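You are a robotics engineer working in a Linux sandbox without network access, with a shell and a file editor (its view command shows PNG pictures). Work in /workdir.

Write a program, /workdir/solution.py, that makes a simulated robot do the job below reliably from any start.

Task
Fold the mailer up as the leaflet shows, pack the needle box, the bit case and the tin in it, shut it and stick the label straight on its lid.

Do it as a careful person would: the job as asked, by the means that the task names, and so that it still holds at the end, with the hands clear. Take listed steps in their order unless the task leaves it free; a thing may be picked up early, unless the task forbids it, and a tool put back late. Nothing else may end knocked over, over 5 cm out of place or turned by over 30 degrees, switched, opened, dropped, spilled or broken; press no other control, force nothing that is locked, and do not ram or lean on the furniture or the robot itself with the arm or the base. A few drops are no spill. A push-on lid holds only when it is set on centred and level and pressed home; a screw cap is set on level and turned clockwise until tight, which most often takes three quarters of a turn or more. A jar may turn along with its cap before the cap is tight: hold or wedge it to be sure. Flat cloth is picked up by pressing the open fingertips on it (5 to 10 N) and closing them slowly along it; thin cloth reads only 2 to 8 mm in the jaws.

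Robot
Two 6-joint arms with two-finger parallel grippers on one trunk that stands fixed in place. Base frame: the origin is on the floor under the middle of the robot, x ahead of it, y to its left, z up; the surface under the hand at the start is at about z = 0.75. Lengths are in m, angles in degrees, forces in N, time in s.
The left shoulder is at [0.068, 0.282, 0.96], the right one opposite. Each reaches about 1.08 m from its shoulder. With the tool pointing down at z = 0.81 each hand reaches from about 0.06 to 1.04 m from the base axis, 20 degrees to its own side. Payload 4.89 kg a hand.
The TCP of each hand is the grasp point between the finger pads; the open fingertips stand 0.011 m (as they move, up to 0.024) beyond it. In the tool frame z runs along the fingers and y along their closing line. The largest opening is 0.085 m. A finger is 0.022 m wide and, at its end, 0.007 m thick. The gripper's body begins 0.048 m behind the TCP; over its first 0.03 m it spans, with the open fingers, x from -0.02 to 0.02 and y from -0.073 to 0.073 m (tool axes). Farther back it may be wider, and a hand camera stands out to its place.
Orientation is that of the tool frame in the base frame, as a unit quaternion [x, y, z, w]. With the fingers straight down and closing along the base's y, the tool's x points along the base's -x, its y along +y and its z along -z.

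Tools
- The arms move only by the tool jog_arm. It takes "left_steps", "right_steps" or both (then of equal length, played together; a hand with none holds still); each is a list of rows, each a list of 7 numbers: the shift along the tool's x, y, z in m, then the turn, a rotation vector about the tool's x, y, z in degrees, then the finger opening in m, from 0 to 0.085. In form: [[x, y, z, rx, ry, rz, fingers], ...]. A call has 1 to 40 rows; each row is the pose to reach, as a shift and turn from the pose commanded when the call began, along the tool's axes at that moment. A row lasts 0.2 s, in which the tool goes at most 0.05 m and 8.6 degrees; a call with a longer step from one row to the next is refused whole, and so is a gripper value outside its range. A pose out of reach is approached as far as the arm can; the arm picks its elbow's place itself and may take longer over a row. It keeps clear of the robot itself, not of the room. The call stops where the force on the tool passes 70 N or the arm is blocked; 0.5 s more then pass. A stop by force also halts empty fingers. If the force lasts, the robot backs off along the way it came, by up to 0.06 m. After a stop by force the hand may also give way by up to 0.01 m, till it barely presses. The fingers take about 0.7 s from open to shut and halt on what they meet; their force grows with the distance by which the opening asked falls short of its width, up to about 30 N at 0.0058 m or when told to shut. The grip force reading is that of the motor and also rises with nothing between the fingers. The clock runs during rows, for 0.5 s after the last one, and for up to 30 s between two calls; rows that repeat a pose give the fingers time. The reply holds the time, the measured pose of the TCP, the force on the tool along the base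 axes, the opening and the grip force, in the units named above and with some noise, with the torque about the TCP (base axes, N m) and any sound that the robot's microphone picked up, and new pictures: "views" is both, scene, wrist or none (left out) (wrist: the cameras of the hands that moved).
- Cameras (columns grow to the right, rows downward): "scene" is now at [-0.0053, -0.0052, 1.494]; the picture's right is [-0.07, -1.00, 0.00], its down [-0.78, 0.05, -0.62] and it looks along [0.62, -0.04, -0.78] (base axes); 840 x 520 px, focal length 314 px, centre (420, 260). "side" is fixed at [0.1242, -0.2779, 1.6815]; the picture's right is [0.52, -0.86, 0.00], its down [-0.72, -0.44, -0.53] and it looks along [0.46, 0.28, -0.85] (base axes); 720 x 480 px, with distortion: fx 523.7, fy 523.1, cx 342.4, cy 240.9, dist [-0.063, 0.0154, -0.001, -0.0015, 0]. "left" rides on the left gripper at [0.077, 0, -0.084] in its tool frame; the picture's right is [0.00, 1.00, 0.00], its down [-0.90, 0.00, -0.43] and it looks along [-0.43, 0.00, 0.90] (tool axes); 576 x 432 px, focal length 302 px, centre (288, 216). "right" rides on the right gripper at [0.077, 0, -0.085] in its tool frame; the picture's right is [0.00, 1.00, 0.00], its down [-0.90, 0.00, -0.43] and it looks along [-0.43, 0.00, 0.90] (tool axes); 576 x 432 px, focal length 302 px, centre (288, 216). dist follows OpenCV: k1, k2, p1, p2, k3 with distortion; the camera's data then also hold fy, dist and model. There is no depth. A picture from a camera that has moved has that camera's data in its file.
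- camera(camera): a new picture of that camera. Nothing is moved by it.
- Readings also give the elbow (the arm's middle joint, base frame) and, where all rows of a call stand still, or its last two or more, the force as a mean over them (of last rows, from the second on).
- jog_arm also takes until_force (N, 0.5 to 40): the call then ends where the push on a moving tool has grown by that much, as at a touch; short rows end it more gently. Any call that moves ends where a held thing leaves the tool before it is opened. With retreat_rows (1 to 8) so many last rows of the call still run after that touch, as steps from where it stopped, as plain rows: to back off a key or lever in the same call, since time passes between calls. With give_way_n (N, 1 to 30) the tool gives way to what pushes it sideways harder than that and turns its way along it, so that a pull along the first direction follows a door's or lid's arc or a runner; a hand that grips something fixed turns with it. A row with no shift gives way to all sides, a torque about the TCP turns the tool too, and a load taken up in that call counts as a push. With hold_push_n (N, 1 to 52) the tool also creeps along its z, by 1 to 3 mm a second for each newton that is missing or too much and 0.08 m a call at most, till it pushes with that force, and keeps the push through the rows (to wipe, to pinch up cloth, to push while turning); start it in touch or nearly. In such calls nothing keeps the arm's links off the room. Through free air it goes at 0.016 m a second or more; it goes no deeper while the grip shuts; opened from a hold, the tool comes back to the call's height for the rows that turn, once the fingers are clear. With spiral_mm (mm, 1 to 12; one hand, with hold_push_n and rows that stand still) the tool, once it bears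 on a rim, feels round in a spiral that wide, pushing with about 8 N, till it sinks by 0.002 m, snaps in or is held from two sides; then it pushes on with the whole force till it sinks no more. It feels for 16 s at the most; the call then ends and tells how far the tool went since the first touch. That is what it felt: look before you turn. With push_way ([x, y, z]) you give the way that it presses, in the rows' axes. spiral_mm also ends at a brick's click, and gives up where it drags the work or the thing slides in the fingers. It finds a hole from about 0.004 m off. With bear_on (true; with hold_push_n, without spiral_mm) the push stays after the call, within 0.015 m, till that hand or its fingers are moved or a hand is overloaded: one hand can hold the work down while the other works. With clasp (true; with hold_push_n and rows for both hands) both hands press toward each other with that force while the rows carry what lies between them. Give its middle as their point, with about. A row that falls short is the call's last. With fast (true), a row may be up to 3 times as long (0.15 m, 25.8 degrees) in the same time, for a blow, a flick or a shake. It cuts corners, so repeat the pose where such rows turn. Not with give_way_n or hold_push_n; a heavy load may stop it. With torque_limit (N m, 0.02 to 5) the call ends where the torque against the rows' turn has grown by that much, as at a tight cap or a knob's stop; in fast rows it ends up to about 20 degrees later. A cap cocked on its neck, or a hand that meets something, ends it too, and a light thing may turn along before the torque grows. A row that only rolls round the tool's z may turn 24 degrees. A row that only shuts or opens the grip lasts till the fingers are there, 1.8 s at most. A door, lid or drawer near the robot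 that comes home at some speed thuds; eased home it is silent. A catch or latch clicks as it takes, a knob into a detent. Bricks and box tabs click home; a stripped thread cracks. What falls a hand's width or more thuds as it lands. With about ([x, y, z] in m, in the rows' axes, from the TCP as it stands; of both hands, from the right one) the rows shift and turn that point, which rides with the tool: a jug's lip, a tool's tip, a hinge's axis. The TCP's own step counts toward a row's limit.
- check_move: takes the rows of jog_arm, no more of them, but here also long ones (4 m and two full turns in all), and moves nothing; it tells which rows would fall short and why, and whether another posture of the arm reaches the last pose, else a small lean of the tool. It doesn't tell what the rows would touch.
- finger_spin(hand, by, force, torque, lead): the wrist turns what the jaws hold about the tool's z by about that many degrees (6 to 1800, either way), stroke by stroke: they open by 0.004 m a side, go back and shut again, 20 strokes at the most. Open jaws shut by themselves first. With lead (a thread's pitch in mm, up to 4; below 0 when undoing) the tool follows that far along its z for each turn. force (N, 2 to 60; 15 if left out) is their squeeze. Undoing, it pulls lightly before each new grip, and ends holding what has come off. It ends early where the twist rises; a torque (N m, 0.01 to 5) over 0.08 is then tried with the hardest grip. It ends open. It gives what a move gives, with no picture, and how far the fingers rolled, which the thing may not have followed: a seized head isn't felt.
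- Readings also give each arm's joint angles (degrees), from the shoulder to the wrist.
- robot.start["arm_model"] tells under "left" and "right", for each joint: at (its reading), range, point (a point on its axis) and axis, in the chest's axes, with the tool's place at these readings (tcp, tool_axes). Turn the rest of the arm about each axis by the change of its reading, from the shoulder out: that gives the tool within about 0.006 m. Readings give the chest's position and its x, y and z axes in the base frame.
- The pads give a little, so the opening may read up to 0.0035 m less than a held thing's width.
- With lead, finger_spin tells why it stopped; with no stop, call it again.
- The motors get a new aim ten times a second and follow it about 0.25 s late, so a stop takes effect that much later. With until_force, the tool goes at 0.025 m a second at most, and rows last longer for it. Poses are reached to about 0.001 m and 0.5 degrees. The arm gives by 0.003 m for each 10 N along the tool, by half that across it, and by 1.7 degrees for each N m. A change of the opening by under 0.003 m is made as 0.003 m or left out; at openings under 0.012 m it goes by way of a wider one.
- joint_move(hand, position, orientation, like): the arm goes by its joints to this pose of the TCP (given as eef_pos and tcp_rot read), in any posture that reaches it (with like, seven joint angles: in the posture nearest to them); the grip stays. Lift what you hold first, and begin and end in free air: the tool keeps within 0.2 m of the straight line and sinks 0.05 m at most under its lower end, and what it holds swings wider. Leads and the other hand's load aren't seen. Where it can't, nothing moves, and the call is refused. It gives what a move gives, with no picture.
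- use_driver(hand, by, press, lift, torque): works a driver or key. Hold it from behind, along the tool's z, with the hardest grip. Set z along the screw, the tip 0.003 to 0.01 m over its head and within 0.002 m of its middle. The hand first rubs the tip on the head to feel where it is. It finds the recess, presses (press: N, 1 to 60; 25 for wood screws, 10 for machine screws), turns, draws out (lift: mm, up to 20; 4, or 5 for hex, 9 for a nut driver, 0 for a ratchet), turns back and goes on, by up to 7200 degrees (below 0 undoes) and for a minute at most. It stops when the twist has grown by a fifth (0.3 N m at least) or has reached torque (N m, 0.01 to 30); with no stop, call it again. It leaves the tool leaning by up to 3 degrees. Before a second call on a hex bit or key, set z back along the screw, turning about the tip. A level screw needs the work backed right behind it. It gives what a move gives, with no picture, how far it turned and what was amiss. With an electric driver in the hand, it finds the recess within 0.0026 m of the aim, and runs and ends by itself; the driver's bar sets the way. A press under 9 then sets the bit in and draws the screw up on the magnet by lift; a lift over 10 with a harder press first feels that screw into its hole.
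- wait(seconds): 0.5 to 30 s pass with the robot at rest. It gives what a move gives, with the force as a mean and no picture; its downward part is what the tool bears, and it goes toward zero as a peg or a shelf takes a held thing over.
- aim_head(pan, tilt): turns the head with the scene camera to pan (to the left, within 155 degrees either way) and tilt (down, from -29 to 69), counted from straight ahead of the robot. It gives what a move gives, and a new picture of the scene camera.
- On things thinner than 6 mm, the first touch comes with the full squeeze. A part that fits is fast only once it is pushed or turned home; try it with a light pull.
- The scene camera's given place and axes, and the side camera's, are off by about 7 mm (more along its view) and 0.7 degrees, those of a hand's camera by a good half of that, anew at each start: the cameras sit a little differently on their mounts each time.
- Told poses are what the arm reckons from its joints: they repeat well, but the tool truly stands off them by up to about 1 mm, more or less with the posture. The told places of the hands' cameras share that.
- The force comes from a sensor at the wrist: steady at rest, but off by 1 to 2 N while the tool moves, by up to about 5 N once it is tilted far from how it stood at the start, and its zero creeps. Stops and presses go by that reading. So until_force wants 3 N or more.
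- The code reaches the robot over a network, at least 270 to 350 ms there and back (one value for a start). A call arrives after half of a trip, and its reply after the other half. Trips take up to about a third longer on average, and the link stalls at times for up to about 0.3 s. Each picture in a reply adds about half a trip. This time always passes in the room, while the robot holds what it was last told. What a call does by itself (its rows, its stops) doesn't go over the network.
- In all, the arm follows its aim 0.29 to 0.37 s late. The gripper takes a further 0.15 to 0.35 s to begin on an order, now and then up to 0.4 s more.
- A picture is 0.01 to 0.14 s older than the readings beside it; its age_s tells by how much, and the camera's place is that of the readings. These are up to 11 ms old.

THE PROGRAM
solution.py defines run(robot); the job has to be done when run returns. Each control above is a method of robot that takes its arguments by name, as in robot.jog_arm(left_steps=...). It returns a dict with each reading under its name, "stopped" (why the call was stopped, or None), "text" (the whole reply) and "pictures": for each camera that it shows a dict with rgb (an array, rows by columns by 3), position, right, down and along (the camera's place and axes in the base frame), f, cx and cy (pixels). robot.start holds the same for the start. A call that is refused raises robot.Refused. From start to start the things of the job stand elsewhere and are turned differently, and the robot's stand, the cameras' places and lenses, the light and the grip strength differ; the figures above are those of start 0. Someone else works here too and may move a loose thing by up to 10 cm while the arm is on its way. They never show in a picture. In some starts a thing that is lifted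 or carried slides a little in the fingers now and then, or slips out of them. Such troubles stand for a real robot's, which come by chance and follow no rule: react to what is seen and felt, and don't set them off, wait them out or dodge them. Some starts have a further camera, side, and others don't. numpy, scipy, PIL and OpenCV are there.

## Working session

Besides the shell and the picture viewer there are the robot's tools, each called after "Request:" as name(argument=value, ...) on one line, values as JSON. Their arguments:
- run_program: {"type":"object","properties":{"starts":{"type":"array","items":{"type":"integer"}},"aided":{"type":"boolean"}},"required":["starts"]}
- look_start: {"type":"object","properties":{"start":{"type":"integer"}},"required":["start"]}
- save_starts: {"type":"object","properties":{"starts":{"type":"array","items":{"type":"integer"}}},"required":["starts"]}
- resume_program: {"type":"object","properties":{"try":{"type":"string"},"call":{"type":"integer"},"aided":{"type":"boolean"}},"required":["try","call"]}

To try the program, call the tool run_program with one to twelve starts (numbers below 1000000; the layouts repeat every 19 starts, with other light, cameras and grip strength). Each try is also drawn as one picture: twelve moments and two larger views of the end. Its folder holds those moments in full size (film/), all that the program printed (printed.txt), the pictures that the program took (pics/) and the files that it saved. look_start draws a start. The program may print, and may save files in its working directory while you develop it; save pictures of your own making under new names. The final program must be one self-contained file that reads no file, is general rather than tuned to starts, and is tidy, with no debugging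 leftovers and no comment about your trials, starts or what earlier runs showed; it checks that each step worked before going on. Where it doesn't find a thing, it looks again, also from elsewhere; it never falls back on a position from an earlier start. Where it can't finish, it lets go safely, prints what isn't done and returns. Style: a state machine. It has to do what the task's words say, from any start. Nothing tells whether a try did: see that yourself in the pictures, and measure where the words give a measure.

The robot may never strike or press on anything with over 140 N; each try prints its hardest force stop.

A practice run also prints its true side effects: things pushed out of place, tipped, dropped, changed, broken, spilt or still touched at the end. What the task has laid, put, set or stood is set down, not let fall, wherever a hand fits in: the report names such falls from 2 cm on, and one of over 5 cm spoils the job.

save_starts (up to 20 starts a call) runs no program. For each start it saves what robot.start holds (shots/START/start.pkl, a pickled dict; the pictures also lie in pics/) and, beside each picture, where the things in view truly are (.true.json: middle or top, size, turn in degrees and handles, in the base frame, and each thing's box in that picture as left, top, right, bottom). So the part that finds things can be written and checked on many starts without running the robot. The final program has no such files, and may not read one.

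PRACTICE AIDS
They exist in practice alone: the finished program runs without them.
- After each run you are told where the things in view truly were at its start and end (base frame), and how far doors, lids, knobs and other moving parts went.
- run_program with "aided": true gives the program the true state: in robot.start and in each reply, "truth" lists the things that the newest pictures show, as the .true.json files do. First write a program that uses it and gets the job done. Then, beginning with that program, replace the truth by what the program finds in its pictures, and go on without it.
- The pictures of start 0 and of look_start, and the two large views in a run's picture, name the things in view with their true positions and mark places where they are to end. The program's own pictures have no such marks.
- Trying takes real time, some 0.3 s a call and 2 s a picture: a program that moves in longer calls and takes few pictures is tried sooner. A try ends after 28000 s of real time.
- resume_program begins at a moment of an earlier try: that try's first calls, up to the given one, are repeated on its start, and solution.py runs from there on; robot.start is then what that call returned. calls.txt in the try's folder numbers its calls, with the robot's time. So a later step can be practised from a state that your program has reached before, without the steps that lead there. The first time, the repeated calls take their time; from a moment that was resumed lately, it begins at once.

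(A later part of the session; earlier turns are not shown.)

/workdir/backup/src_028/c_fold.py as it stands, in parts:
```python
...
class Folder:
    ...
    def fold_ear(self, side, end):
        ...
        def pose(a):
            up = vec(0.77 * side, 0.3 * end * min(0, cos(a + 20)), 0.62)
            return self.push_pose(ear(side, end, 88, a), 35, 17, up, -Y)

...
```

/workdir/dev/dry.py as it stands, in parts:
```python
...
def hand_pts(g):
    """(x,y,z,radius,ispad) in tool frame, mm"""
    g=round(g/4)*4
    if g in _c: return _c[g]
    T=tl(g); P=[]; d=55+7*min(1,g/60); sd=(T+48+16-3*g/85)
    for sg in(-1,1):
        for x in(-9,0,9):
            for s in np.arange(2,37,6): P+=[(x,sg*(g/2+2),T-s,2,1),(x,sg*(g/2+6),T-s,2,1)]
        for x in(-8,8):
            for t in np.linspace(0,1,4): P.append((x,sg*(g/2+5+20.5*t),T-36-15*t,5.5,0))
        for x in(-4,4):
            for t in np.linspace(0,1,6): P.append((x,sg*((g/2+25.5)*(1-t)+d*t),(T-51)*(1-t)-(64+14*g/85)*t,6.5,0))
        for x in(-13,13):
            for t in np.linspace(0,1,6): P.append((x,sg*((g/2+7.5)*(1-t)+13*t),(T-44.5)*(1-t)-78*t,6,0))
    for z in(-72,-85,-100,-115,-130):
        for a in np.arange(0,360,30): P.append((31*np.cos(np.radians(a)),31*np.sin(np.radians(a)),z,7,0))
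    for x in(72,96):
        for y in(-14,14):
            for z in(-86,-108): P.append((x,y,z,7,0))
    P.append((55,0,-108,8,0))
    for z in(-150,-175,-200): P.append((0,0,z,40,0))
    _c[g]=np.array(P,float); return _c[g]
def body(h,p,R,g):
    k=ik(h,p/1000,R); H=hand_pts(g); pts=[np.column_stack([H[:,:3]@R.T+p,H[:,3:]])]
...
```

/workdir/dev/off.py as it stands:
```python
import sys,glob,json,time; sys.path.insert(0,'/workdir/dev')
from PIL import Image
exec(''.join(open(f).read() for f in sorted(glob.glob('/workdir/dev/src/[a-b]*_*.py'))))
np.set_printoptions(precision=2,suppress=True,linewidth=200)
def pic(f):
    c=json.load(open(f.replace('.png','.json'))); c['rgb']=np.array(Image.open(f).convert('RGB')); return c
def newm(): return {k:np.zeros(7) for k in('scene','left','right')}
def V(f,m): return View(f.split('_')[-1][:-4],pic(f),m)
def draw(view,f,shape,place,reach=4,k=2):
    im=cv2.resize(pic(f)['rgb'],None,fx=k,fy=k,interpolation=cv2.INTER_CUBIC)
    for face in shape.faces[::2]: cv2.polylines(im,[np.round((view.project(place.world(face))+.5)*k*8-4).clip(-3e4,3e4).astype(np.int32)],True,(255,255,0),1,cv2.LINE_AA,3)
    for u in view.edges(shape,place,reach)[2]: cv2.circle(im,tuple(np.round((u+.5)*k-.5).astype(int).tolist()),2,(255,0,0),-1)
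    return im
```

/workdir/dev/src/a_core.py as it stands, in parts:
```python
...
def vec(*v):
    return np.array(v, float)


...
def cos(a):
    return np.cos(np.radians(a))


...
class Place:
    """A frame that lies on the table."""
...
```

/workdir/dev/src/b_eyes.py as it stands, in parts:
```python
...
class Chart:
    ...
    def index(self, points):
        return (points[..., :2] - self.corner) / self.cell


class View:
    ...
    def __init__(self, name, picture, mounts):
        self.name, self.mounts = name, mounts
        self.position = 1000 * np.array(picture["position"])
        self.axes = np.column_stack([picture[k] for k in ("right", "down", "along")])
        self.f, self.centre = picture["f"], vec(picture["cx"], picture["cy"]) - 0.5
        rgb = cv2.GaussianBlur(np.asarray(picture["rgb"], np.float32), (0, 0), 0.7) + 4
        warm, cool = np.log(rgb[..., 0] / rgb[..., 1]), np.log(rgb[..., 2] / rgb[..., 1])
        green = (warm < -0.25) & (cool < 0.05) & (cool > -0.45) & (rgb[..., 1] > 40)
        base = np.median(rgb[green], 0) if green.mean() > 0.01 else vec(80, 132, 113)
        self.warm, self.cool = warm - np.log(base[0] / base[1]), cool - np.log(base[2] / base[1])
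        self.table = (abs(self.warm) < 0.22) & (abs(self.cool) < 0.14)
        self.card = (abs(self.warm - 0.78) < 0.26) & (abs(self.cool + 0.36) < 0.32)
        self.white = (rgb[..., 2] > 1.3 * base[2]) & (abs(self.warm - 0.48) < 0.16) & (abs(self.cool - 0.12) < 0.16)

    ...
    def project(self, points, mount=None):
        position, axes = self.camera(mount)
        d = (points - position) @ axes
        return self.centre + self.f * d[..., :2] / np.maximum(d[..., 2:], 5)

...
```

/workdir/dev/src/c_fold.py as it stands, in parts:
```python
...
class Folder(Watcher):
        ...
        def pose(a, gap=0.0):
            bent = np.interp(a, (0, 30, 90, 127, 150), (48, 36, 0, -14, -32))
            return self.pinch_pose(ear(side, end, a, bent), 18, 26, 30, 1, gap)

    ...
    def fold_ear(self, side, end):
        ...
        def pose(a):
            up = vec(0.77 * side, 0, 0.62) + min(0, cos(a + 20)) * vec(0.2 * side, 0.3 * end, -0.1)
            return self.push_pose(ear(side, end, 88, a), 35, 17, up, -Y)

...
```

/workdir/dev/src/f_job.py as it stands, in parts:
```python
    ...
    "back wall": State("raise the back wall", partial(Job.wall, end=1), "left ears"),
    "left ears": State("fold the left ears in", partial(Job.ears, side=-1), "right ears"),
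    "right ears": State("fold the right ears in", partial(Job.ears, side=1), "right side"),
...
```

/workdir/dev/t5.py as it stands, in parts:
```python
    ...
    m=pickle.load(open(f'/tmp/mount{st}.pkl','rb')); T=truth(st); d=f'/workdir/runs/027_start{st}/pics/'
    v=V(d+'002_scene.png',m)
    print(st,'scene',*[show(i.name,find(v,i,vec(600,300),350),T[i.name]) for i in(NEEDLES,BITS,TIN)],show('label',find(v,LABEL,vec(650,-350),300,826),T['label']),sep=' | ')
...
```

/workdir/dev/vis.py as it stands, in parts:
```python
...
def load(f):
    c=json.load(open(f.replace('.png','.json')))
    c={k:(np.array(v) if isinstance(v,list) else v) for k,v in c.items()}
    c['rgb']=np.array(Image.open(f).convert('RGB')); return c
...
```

View /tmp/m.png

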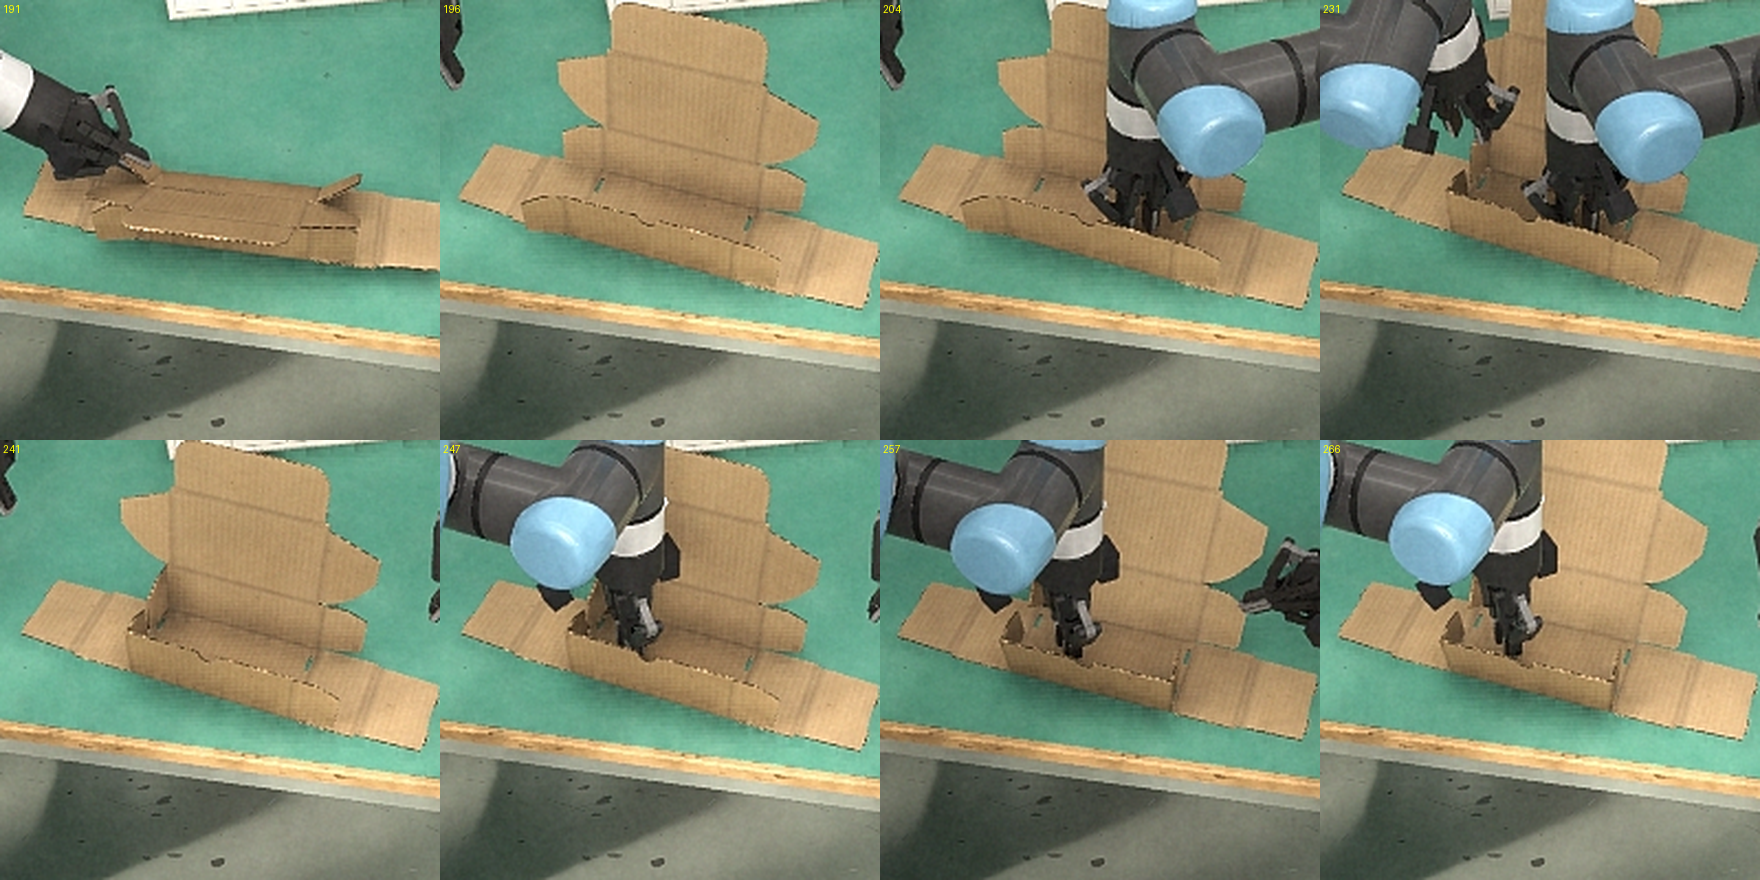

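```bash
cd /workdir && cat > dev/t6.py <<'E'
from off import *
from dry import hand_pts
d='/workdir/runs/029_start2/pics/'
st=[json.loads(l) for l in open('/workdir/runs/029_start2/states.txt')]; m={k:np.array(v) for k,v in st[-1]['mounts'].items()}
def toolpose(f):
    c=json.load(open(f)); A=np.column_stack([c[k] for k in('right','down','along')]); T=np.column_stack([(0,1,0),(-.9026,0,-.4305),(-.4305,0,.9026)])
    R=A@T.T; return np.array(c['position'])*1000-R@vec(77,0,-84.5),R
ims=[]
for sc,h,crop in(('241','242_left',None),('241','243_right',None),('162','163_left',None)):
    v=V(d+sc+'_scene.png',m); p,R=toolpose(d+h+'.json'); k=7
    im=cv2.resize(pic(d+sc+'_scene.png')['rgb'],None,fx=k,fy=k,interpolation=cv2.INTER_CUBIC)
    for x in(-40,-60,-80):
        for z in(-80,-110,-140,-170):
            u=(v.project(p+R@vec(x,0,z))+.5)*k; cv2.circle(im,tuple(u.astype(int).tolist()),3,(255,0,0) if x!=-60 else (255,255,0),-1)
    u=((v.project(p+R@vec(0,0,-100))+.5)*k).astype(int); ims.append(im[u[1]-280:u[1]+280,u[0]-280:u[0]+280])
B=Place(*st[[s['state'] for s in st].index('right ears')]['box']); P=B.pose(vec(-41,-5,7),Z,-X-Y,20); v=V(d+'247_scene.png',m)
im=cv2.resize(pic(d+'247_scene.png')['rgb'],None,fx=k,fy=k,interpolation=cv2.INTER_CUBIC)
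for x in(-40,-60,-80):
    for z in(-80,-110,-140,-170):
        u=(v.project(P.p+P.R@vec(x,0,z))+.5)*k; cv2.circle(im,tuple(u.astype(int).tolist()),3,(255,0,0) if x!=-60 else (255,255,0),-1)
u=((v.project(P.p+P.R@vec(0,0,-100))+.5)*k).astype(int); ims[2]=im[u[1]-280:u[1]+280,u[0]-280:u[0]+280]
Image.fromarray(np.hstack(ims)).save('/tmp/m.png')
E
python3 dev/t6.py
```

```text
(no output)
```

View /tmp/m.png

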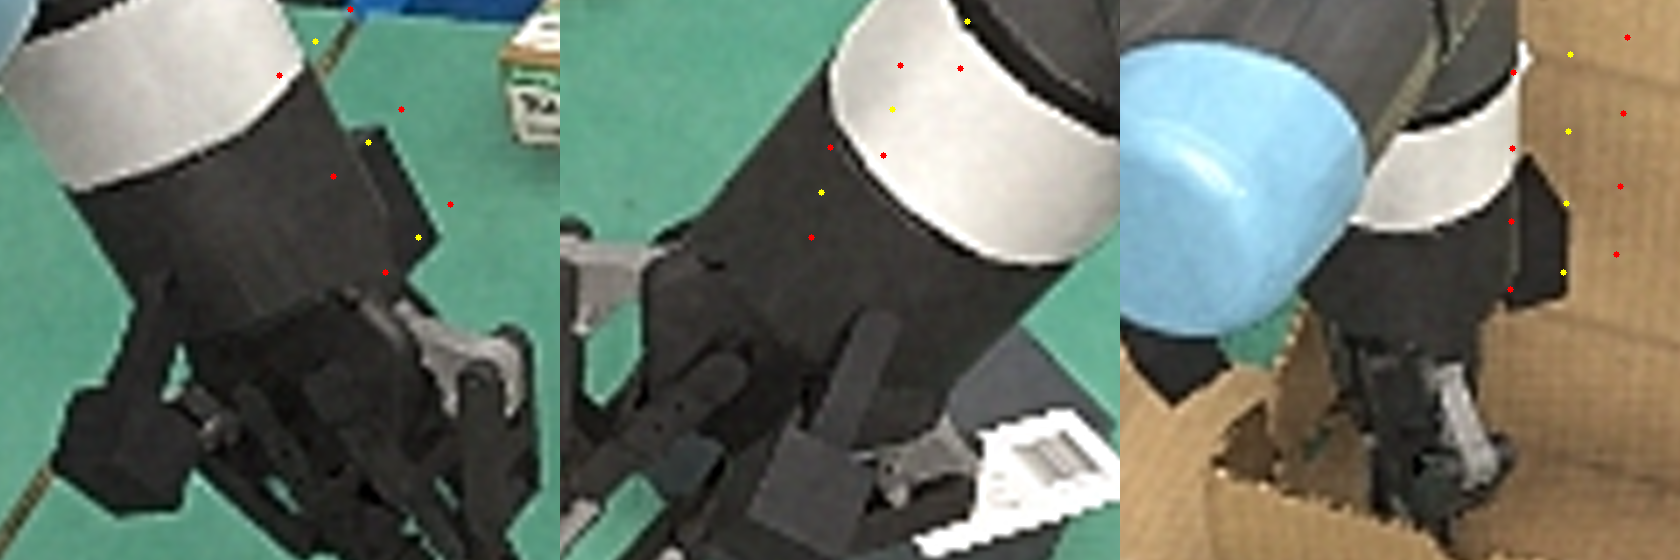

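```bash
cd /workdir && python3 - <<'E'
p='dev/dry.py'; s=open(p).read()
s=s.replace("    P.append((55,0,-108,8,0))\n","    P.append((55,0,-108,8,0))\n    for y in(-13,0,13):\n        for z in(-84,-97,-110): P.append((-56,y,z,5,0))\n")
open(p,'w').write(s)
E
python3 dev/d4.py 14 p 2 | grep -v 'dab\|seat_tabs\|roll_side'; python3 - <<'E'
p='/workdir/dev/src/c_fold.py'; s=open(p).read()
s=s.replace('''            up = vec(0.77 * side, 0, 0.62) + min(0, cos(a + 20)) * vec(0.2 * side, 0.3 * end, -0.1)
''','''            up = vec(0.77 * side, 0.3 * end * min(0, cos(a + 20)), 0.62)
''')
open(p,'w').write(s)
E
python3 dev/d4.py 14 p 2 | grep -v 'dab\|seat_tabs\|roll_side'
```

```text
## 2
  [107] front wall seize:714<raise_wall: rtable=12
  [164] back wall seize:714<raise_wall: ltable=12
  [209] left ears fold_ear:749<ears: l:card=0
  [215] left ears fold_ear:752<ears: l:card=0
  [224] left ears fold_ear:749<ears: l:card=10
  [245] left ears seize:714<square_wall: arms=12
  [247] left ears seize:715<square_wall: arms=13
  [260] right ears hold:667<hold_inside: l:card=14
  [262] right ears hold:669<hold_inside: l:card=14
  [270] right ears fold_ear:749<ears: r:card=1
  [276] right ears fold_ear:752<ears: r:card=1
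  [285] right ears fold_ear:749<ears: r:card=2
  [290] right ears fold_ear:752<ears: r:card=9
  [306] right ears seize:714<square_wall: arms=12 r:card=6
  [308] right ears seize:715<square_wall: arms=13 r:card=6
  [309] right ears seize:716<square_wall: r:card=6
  [312] right ears square_wall:763<ears: r:card=9
  [321] right side hold:667<hold_inside: l:card=14
  [323] right side hold:669<hold_inside: l:card=14
  [376] left side hold:667<hold_inside: r:card=14
  [379] left side hold:669<hold_inside: r:card=14
  [442] needles put_in:968<put_in: l:card=13
  [444] needles lower:949<put_in: l:card=12
  [445] needles lower:951<put_in: l:card=12
  [446] needles lower:953<put_in: l:card=13
  [449] needles push_aside:989<pack: l:card=13
  [451] needles push_aside:990<pack: l:card=12
  [453] needles push_aside:991<pack: l:card=12
  [455] needles push_aside:992<pack: l:card=12
  [456] needles inside:974<pack: l:card=13
  [472] bits put_in:968<put_in: l:card=13
  [474] bits lower:949<put_in: l:card=12
  [475] bits lower:951<put_in: l:card=12
  [476] bits lower:953<put_in: l:card=13
  [479] bits push_aside:989<pack: l:card=13
  [480] bits push_aside:990<pack: l:card=12
  [483] bits push_aside:991<pack: l:card=12
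  [484] bits push_aside:992<pack: l:card=12
  [486] bits inside:974<pack: l:card=13
  [502] tin put_in:968<put_in: l:card=12
  [504] tin lower:949<put_in: l:card=12
  [505] tin lower:951<put_in: l:card=12
  [506] tin lower:953<put_in: l:card=13
  [586] lid hold:666<hold_rim: r:card=12
  [675] label lay_label:1044<lay_label: arms=10
  [679] label lay_label:1045<lay_label: arms=11
  end None 712 [660.         120.70244043 750.        ]
## 2
  [107] front wall seize:714<raise_wall: rtable=12
  [164] back wall seize:714<raise_wall: ltable=12
  [209] left ears fold_ear:749<ears: l:card=9
  [215] left ears fold_ear:752<ears: l:card=9
  [224] left ears fold_ear:749<ears: l:card=12
  [245] left ears seize:714<square_wall: arms=12
  [247] left ears seize:715<square_wall: arms=13
  [260] right ears hold:667<hold_inside: l:card=14
  [262] right ears hold:669<hold_inside: l:card=14
  [270] right ears fold_ear:749<ears: r:card=6
  [276] right ears fold_ear:752<ears: r:card=6
  [285] right ears fold_ear:749<ears: r:card=9
  [306] right ears seize:714<square_wall: arms=12 r:card=6
  [308] right ears seize:715<square_wall: arms=13 r:card=6
  [309] right ears seize:716<square_wall: r:card=6
  [312] right ears square_wall:763<ears: r:card=9
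  [321] right side hold:667<hold_inside: l:card=14
  [323] right side hold:669<hold_inside: l:card=14
  [376] left side hold:667<hold_inside: r:card=14
  [379] left side hold:669<hold_inside: r:card=14
  [442] needles put_in:968<put_in: l:card=13
  [444] needles lower:949<put_in: l:card=12
  [445] needles lower:951<put_in: l:card=12
  [446] needles lower:953<put_in: l:card=13
  [449] needles push_aside:989<pack: l:card=13
  [451] needles push_aside:990<pack: l:card=12
  [453] needles push_aside:991<pack: l:card=12
  [455] needles push_aside:992<pack: l:card=12
  [456] needles inside:974<pack: l:card=13
  [472] bits put_in:968<put_in: l:card=13
  [474] bits lower:949<put_in: l:card=12
  [475] bits lower:951<put_in: l:card=12
  [476] bits lower:953<put_in: l:card=13
  [479] bits push_aside:989<pack: l:card=13
  [480] bits push_aside:990<pack: l:card=12
  [483] bits push_aside:991<pack: l:card=12
  [484] bits push_aside:992<pack: l:card=12
  [486] bits inside:974<pack: l:card=13
  [502] tin put_in:968<put_in: l:card=12
  [504] tin lower:949<put_in: l:card=12
  [505] tin lower:951<put_in: l:card=12
  [506] tin lower:953<put_in: l:card=13
  [586] lid hold:666<hold_rim: r:card=12
  [675] label lay_label:1044<lay_label: arms=10
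  [679] label lay_label:1045<lay_label: arms=11
  end None 712 [660.         120.70244043 750.        ]
```

```bash
cd /workdir && wc -l dev/src/* && cat dev/build.sh && cat dev/src/a_core.py
```

```text
  300 dev/src/a_core.py
  319 dev/src/b_eyes.py
  273 dev/src/c_fold.py
  100 dev/src/d_pack.py
   63 dev/src/e_label.py
  239 dev/src/f_job.py
   73 dev/src/z_dev.py
 1367 total
#!/bin/bash
# dev/build.sh [extra.py] : parts + dev harness (+ extra)
cd /workdir; cat dev/src/[a-y]_*.py dev/src/z_dev.py "$@" > solution.py; python3 -c "import ast;ast.parse(open('solution.py').read())"; python3 -m pyflakes solution.py 2>/dev/null; date
"""Fold a roll-end mailer, pack three things in it, shut it and label it.

Lengths are in mm and angles in degrees, except where a robot call wants metres.
The mailer's frame has its origin under the middle of the base panel, x along the
long side to the right, y toward the lid and z up.
"""
import re
from collections import defaultdict, namedtuple
from functools import partial

import cv2
import numpy as np
from scipy import ndimage, optimize
from scipy.spatial.transform import Rotation

X, Y, Z = np.eye(3)
HAND = {-1: "left", 1: "right"}
TABLE = 750.0
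CARD = 3.0
PAD = 8.0
OPEN = 85.0
UNKNOWN = float("nan")

Pose = namedtuple("Pose", "p R gap")


class Trouble(Exception):
    """A step did not work out."""


# ---------------------------------------------------------------- geometry

def vec(*v):
    return np.array(v, float)


def unit(v):
    return np.asarray(v, float) / np.linalg.norm(v)


def sin(a):
    return np.sin(np.radians(a))


def cos(a):
    return np.cos(np.radians(a))


def turn(axis, angle):
    return Rotation.from_rotvec(unit(axis) * np.radians(angle)).as_matrix()


def angle_between(Ra, Rb):
    return np.degrees(Rotation.from_matrix(Ra.T @ Rb).magnitude())


def wrap(angle, period=360):
    return (angle + period / 2) % period - period / 2


def steps(start, end, size):
    """Even steps from start (left out) to end."""
    return np.linspace(start, end, int(np.ceil(abs(end - start) / size)) + 1)[1:]


def tool_axes(up, cam):
    """Tool frame whose wrist lies toward up and whose camera lies toward cam."""
    z = -unit(up)
    x = unit(cam - z * (cam @ z))
    return np.column_stack([x, np.cross(z, x), z])


def tip_length(gap):
    """How far the fingertips stand beyond the TCP at this opening."""
    return np.sqrt(57.5 ** 2 - (gap / 2 - 5.7) ** 2) - 33.0


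class Place:
    """A frame that lies on the table."""

    def __init__(self, x, y, yaw, z=TABLE):
        self.origin, self.yaw, self.R = vec(x, y, z), yaw, turn(Z, yaw)

    def world(self, p):
        return np.asarray(p, float) @ self.R.T + self.origin

    def local(self, p):
        return (np.asarray(p, float) - self.origin) @ self.R

    def offset(self, other, period=360):
        """How far apart two places are; a degree counts as 2 mm."""
        return np.linalg.norm([*(self.origin - other.origin)[:2], 2 * wrap(self.yaw - other.yaw, period)])

    def pose(self, tip, up, cam, gap=0.0, width=None):
        """Hand pose with the middle of the fingertips at tip; width is what the jaws really span."""
        R = self.R @ tool_axes(np.asarray(up, float), np.asarray(cam, float))
        return Pose(self.world(tip) - R[:, 2] * tip_length(gap if width is None else width), R, gap)


class Panel:
    """A panel's middle plane: o on its hinge, u outward from it, e along it, n the way it folds."""

    def __init__(self, o, u, e, n):
        self.o, self.u, self.e, self.n = o, u, e, n

    def folded(self, a):
        return Panel(self.o, cos(a) * self.u + sin(a) * self.n, self.e, cos(a) * self.n - sin(a) * self.u)

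    def beyond(self, r):
        return Panel(self.o + r * self.u, self.u, self.e, self.n)

    def beside(self, t):
        return Panel(self.o + t * self.e, np.sign(t) * self.e, self.u, self.n)

    def at(self, r, t=0.0, h=0.0):
        return self.o + r * self.u + t * self.e + h * self.n


EAR, INNER, WING, FLAP, LID, WALL = 49.0, 66.4, 58.5, 62.5, 105.4, 68.5  # the panels' lengths
NOTCH = (154.0, 69.0)  # where shut fingertips fit between an ear and a side wall of the blank
SHUT, FEEDER = 70.0, 76.0  # the heights of the shut lid and of the label on its feeder


def long_wall(end, a):
    """The back (end = 1) or front (end = -1) wall."""
    return Panel(vec(0, 54 * end, CARD / 2), end * Y, X, Z).folded(a)


def ear(side, end, wall, a):
    return long_wall(end, wall).beside(95 * side).folded(a)


def outer_wall(side, a):
    return Panel(vec(98.3 * side, 0, CARD / 2), side * X, Y, Z).folded(a)


def inner_wall(side, outer, roll):
    return outer_wall(side, outer).beyond(68.1).folded(roll / 2).beyond(6.7).folded(roll / 2)


def lid(a, wall=90):
    return long_wall(1, wall).beyond(67.6).folded(a)


def wing(side, a, lid_angle=0):
    return lid(lid_angle).beside(87.5 * side).folded(a)


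def flap(a, lid_angle=0):
    return lid(lid_angle).beyond(LID).folded(a)


# ---------------------------------------------------------------- arms

def wrist_of(side, p, R):
    """Arm's stretch (shoulder to wrist), the wrist's bend and its roll for a tool pose."""
    z = R[:, 2]
    d = p - 242 * z - vec(60, -420 * side, 960)
    azimuth = np.degrees(np.arctan2(d[1], d[0]) - side * np.arcsin(min(1, 134 / np.hypot(d[0], d[1]))))
    normal = vec(-sin(azimuth), cos(azimuth), 0)
    axis = unit(np.cross(z, normal))
    stretch = np.linalg.norm(d - 100 * axis - 134 * side * normal)
    bend = np.degrees(np.arccos(np.clip(side * z @ normal, -1, 1)))
    roll = np.degrees(np.arctan2(np.cross(R[:, 0], axis) @ z, -axis @ R[:, 0]))
    return stretch, bend, roll


class Arms:
    """Keeps the commanded poses and turns paths of poses into jog_arm calls. Hands are -1 (left) and 1."""

    def __init__(self, robot):
        self.robot, self.reply = robot, robot.start
        self.aim = {side: self.measured(side) for side in HAND}
        self.bearing, self.clicks = set(), 0

    def measured(self, side):
        name = HAND[side]
        return Pose(1000 * np.array(self.reply[name + "_eef_pos"]),
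                    Rotation.from_quat(self.reply[name + "_tcp_rot"]).as_matrix(), self.opening(side))

    def opening(self, side):
        return float(np.clip(1000 * self.reply[HAND[side] + "_finger_gap"], 0, OPEN))

    def force(self, side):
        return np.array(self.reply[HAND[side] + "_contact_force"])

    def tip(self, side):
        pose = self.measured(side)
        return pose.p + pose.R[:, 2] * tip_length(pose.gap)

    def resync(self, side):
        self.aim[side] = self.measured(side)._replace(gap=self.aim[side].gap)

    def rows(self, side, poses, speed, spin):
        """Fill in the rows between the poses; the wrist rolls within its range, not by the short way."""
        out, a = [], self.aim[side]
        for b in poses:
            swing = np.cross(a.R[:, 2], b.R[:, 2])
            tilt = np.degrees(np.arctan2(np.linalg.norm(swing), a.R[:, 2] @ b.R[:, 2]))
            swing = swing if tilt > 1e-6 else X
            rest = (turn(swing, tilt) @ a.R).T @ b.R
            roll = np.degrees(np.arctan2(rest[1, 0], rest[0, 0]))
            wanted = wrist_of(side, b.p, b.R)[2] - wrist_of(side, a.p, a.R)[2]
            if abs(roll) > 20:
                roll += 360 * round((wanted - roll) / 360)
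            n = int(max(1, np.ceil(np.linalg.norm(b.p - a.p) / speed), np.ceil(np.hypot(tilt, roll) / spin)))
            for t in np.arange(1, n + 1) / n:
                out.append(Pose(a.p + t * (b.p - a.p), turn(swing, t * tilt) @ a.R @ turn(Z, t * roll), b.gap))
            a = b
        return out

    def move(self, paths, speed=45.0, spin=8.3, views="none", holding=False, **options):
        """Play the paths (hand -> poses); speed and spin are per row. Returns why it stopped, or None."""
        for _ in range(12):
            rows = {side: self.rows(side, poses, speed, spin) for side, poses in paths.items()}
            count = max(map(len, rows.values()))
            rows = {side: r + [r[-1]] * (count - len(r)) for side, r in rows.items()}
            done = min(count, 40)
            for side, poses in rows.items():
                a = self.aim[side]
                options[HAND[side] + "_steps"] = [
                    [*(a.R.T @ (b.p - a.p) / 1000).tolist(),
                     *np.degrees(Rotation.from_matrix(a.R.T @ b.R).as_rotvec()).tolist(), float(b.gap) / 1000]
                    for b in poses[:done]]
            self.reply = self.robot.jog_arm(views=views if done == count else "none", **options)
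            self.listen()
            stopped = self.reply["stopped"]
            row = re.search(r"row (\d+)", stopped or "")
            reached = min(int(row.group(1)), done) if row else done
            for side, poses in rows.items():
                self.aim[side] = poses[reached - 1]
                if stopped or self.lag(side) > 20:
                    self.resync(side)
            brushed = stopped and "left the tool" in stopped and not holding
            if not brushed and (stopped or done == count):
                break
            paths = {side: poses[reached - bool(brushed):] for side, poses in rows.items()}
        return stopped

    def lag(self, side):
        pose, aim = self.measured(side), self.aim[side]
        return max(np.linalg.norm(pose.p - aim.p), 2 * angle_between(pose.R, aim.R))

    def go(self, side, *poses, **options):
        """A move of one hand that has to run to its end."""
        self.both({side: poses}, **options)

    def both(self, paths, **options):
        stopped = self.move(paths, **options)
        if stopped:
            raise Trouble(stopped)

    def arrive(self, side, *poses, **options):
        """A move that ends in free air, exactly at its last pose."""
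        self.go(side, *poses, **options)
        if self.lag(side) > 1.5:
            self.resync(side)
        if np.linalg.norm(self.aim[side].p - poses[-1].p) > 1e-6:
            self.go(side, poses[-1], **options)
            if self.lag(side) > 4 or np.linalg.norm(self.aim[side].p - poses[-1].p) > 1e-6:
                raise Trouble(f"the {HAND[side]} hand does not get to its place")

    def shifted(self, side, shift, gap=None):
        a = self.aim[side]
        return Pose(a.p + shift, a.R, a.gap if gap is None else gap)

    def backed(self, side, distance, gap=None):
        return self.shifted(side, -distance * self.aim[side].R[:, 2], gap)

    def grip(self, side, gap):
        self.go(side, self.aim[side]._replace(gap=gap))
        return self.opening(side)

    def touch(self, side, depth, force=3.0):
        """Go down till the hand meets something; returns whether it did."""
        return bool(self.move({side: [self.shifted(side, -depth * Z)]}, speed=1.2, until_force=force))

    def bear(self, side, force):
        """Press down and keep pressing."""
        down = self.aim[side].R.T @ -Z
        self.bearing.add(side)
        self.go(side, *[self.aim[side]] * 6, hold_push_n=force, bear_on=True, push_way=down.tolist())
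        self.resync(side)
        if self.force(side)[2] < force / 2:
            raise Trouble("the holding hand finds nothing to press on")

    def unbear(self, side):
        if side in self.bearing:
            self.bearing.remove(side)
            self.resync(side)
            self.move({side: [self.shifted(side, 28 * Z)]})
            self.resync(side)

    def wait(self, seconds):
        self.reply = self.robot.wait(seconds=seconds)
        self.listen()

    def listen(self):
        self.clicks += str(self.reply.get("heard")).count("click")
```

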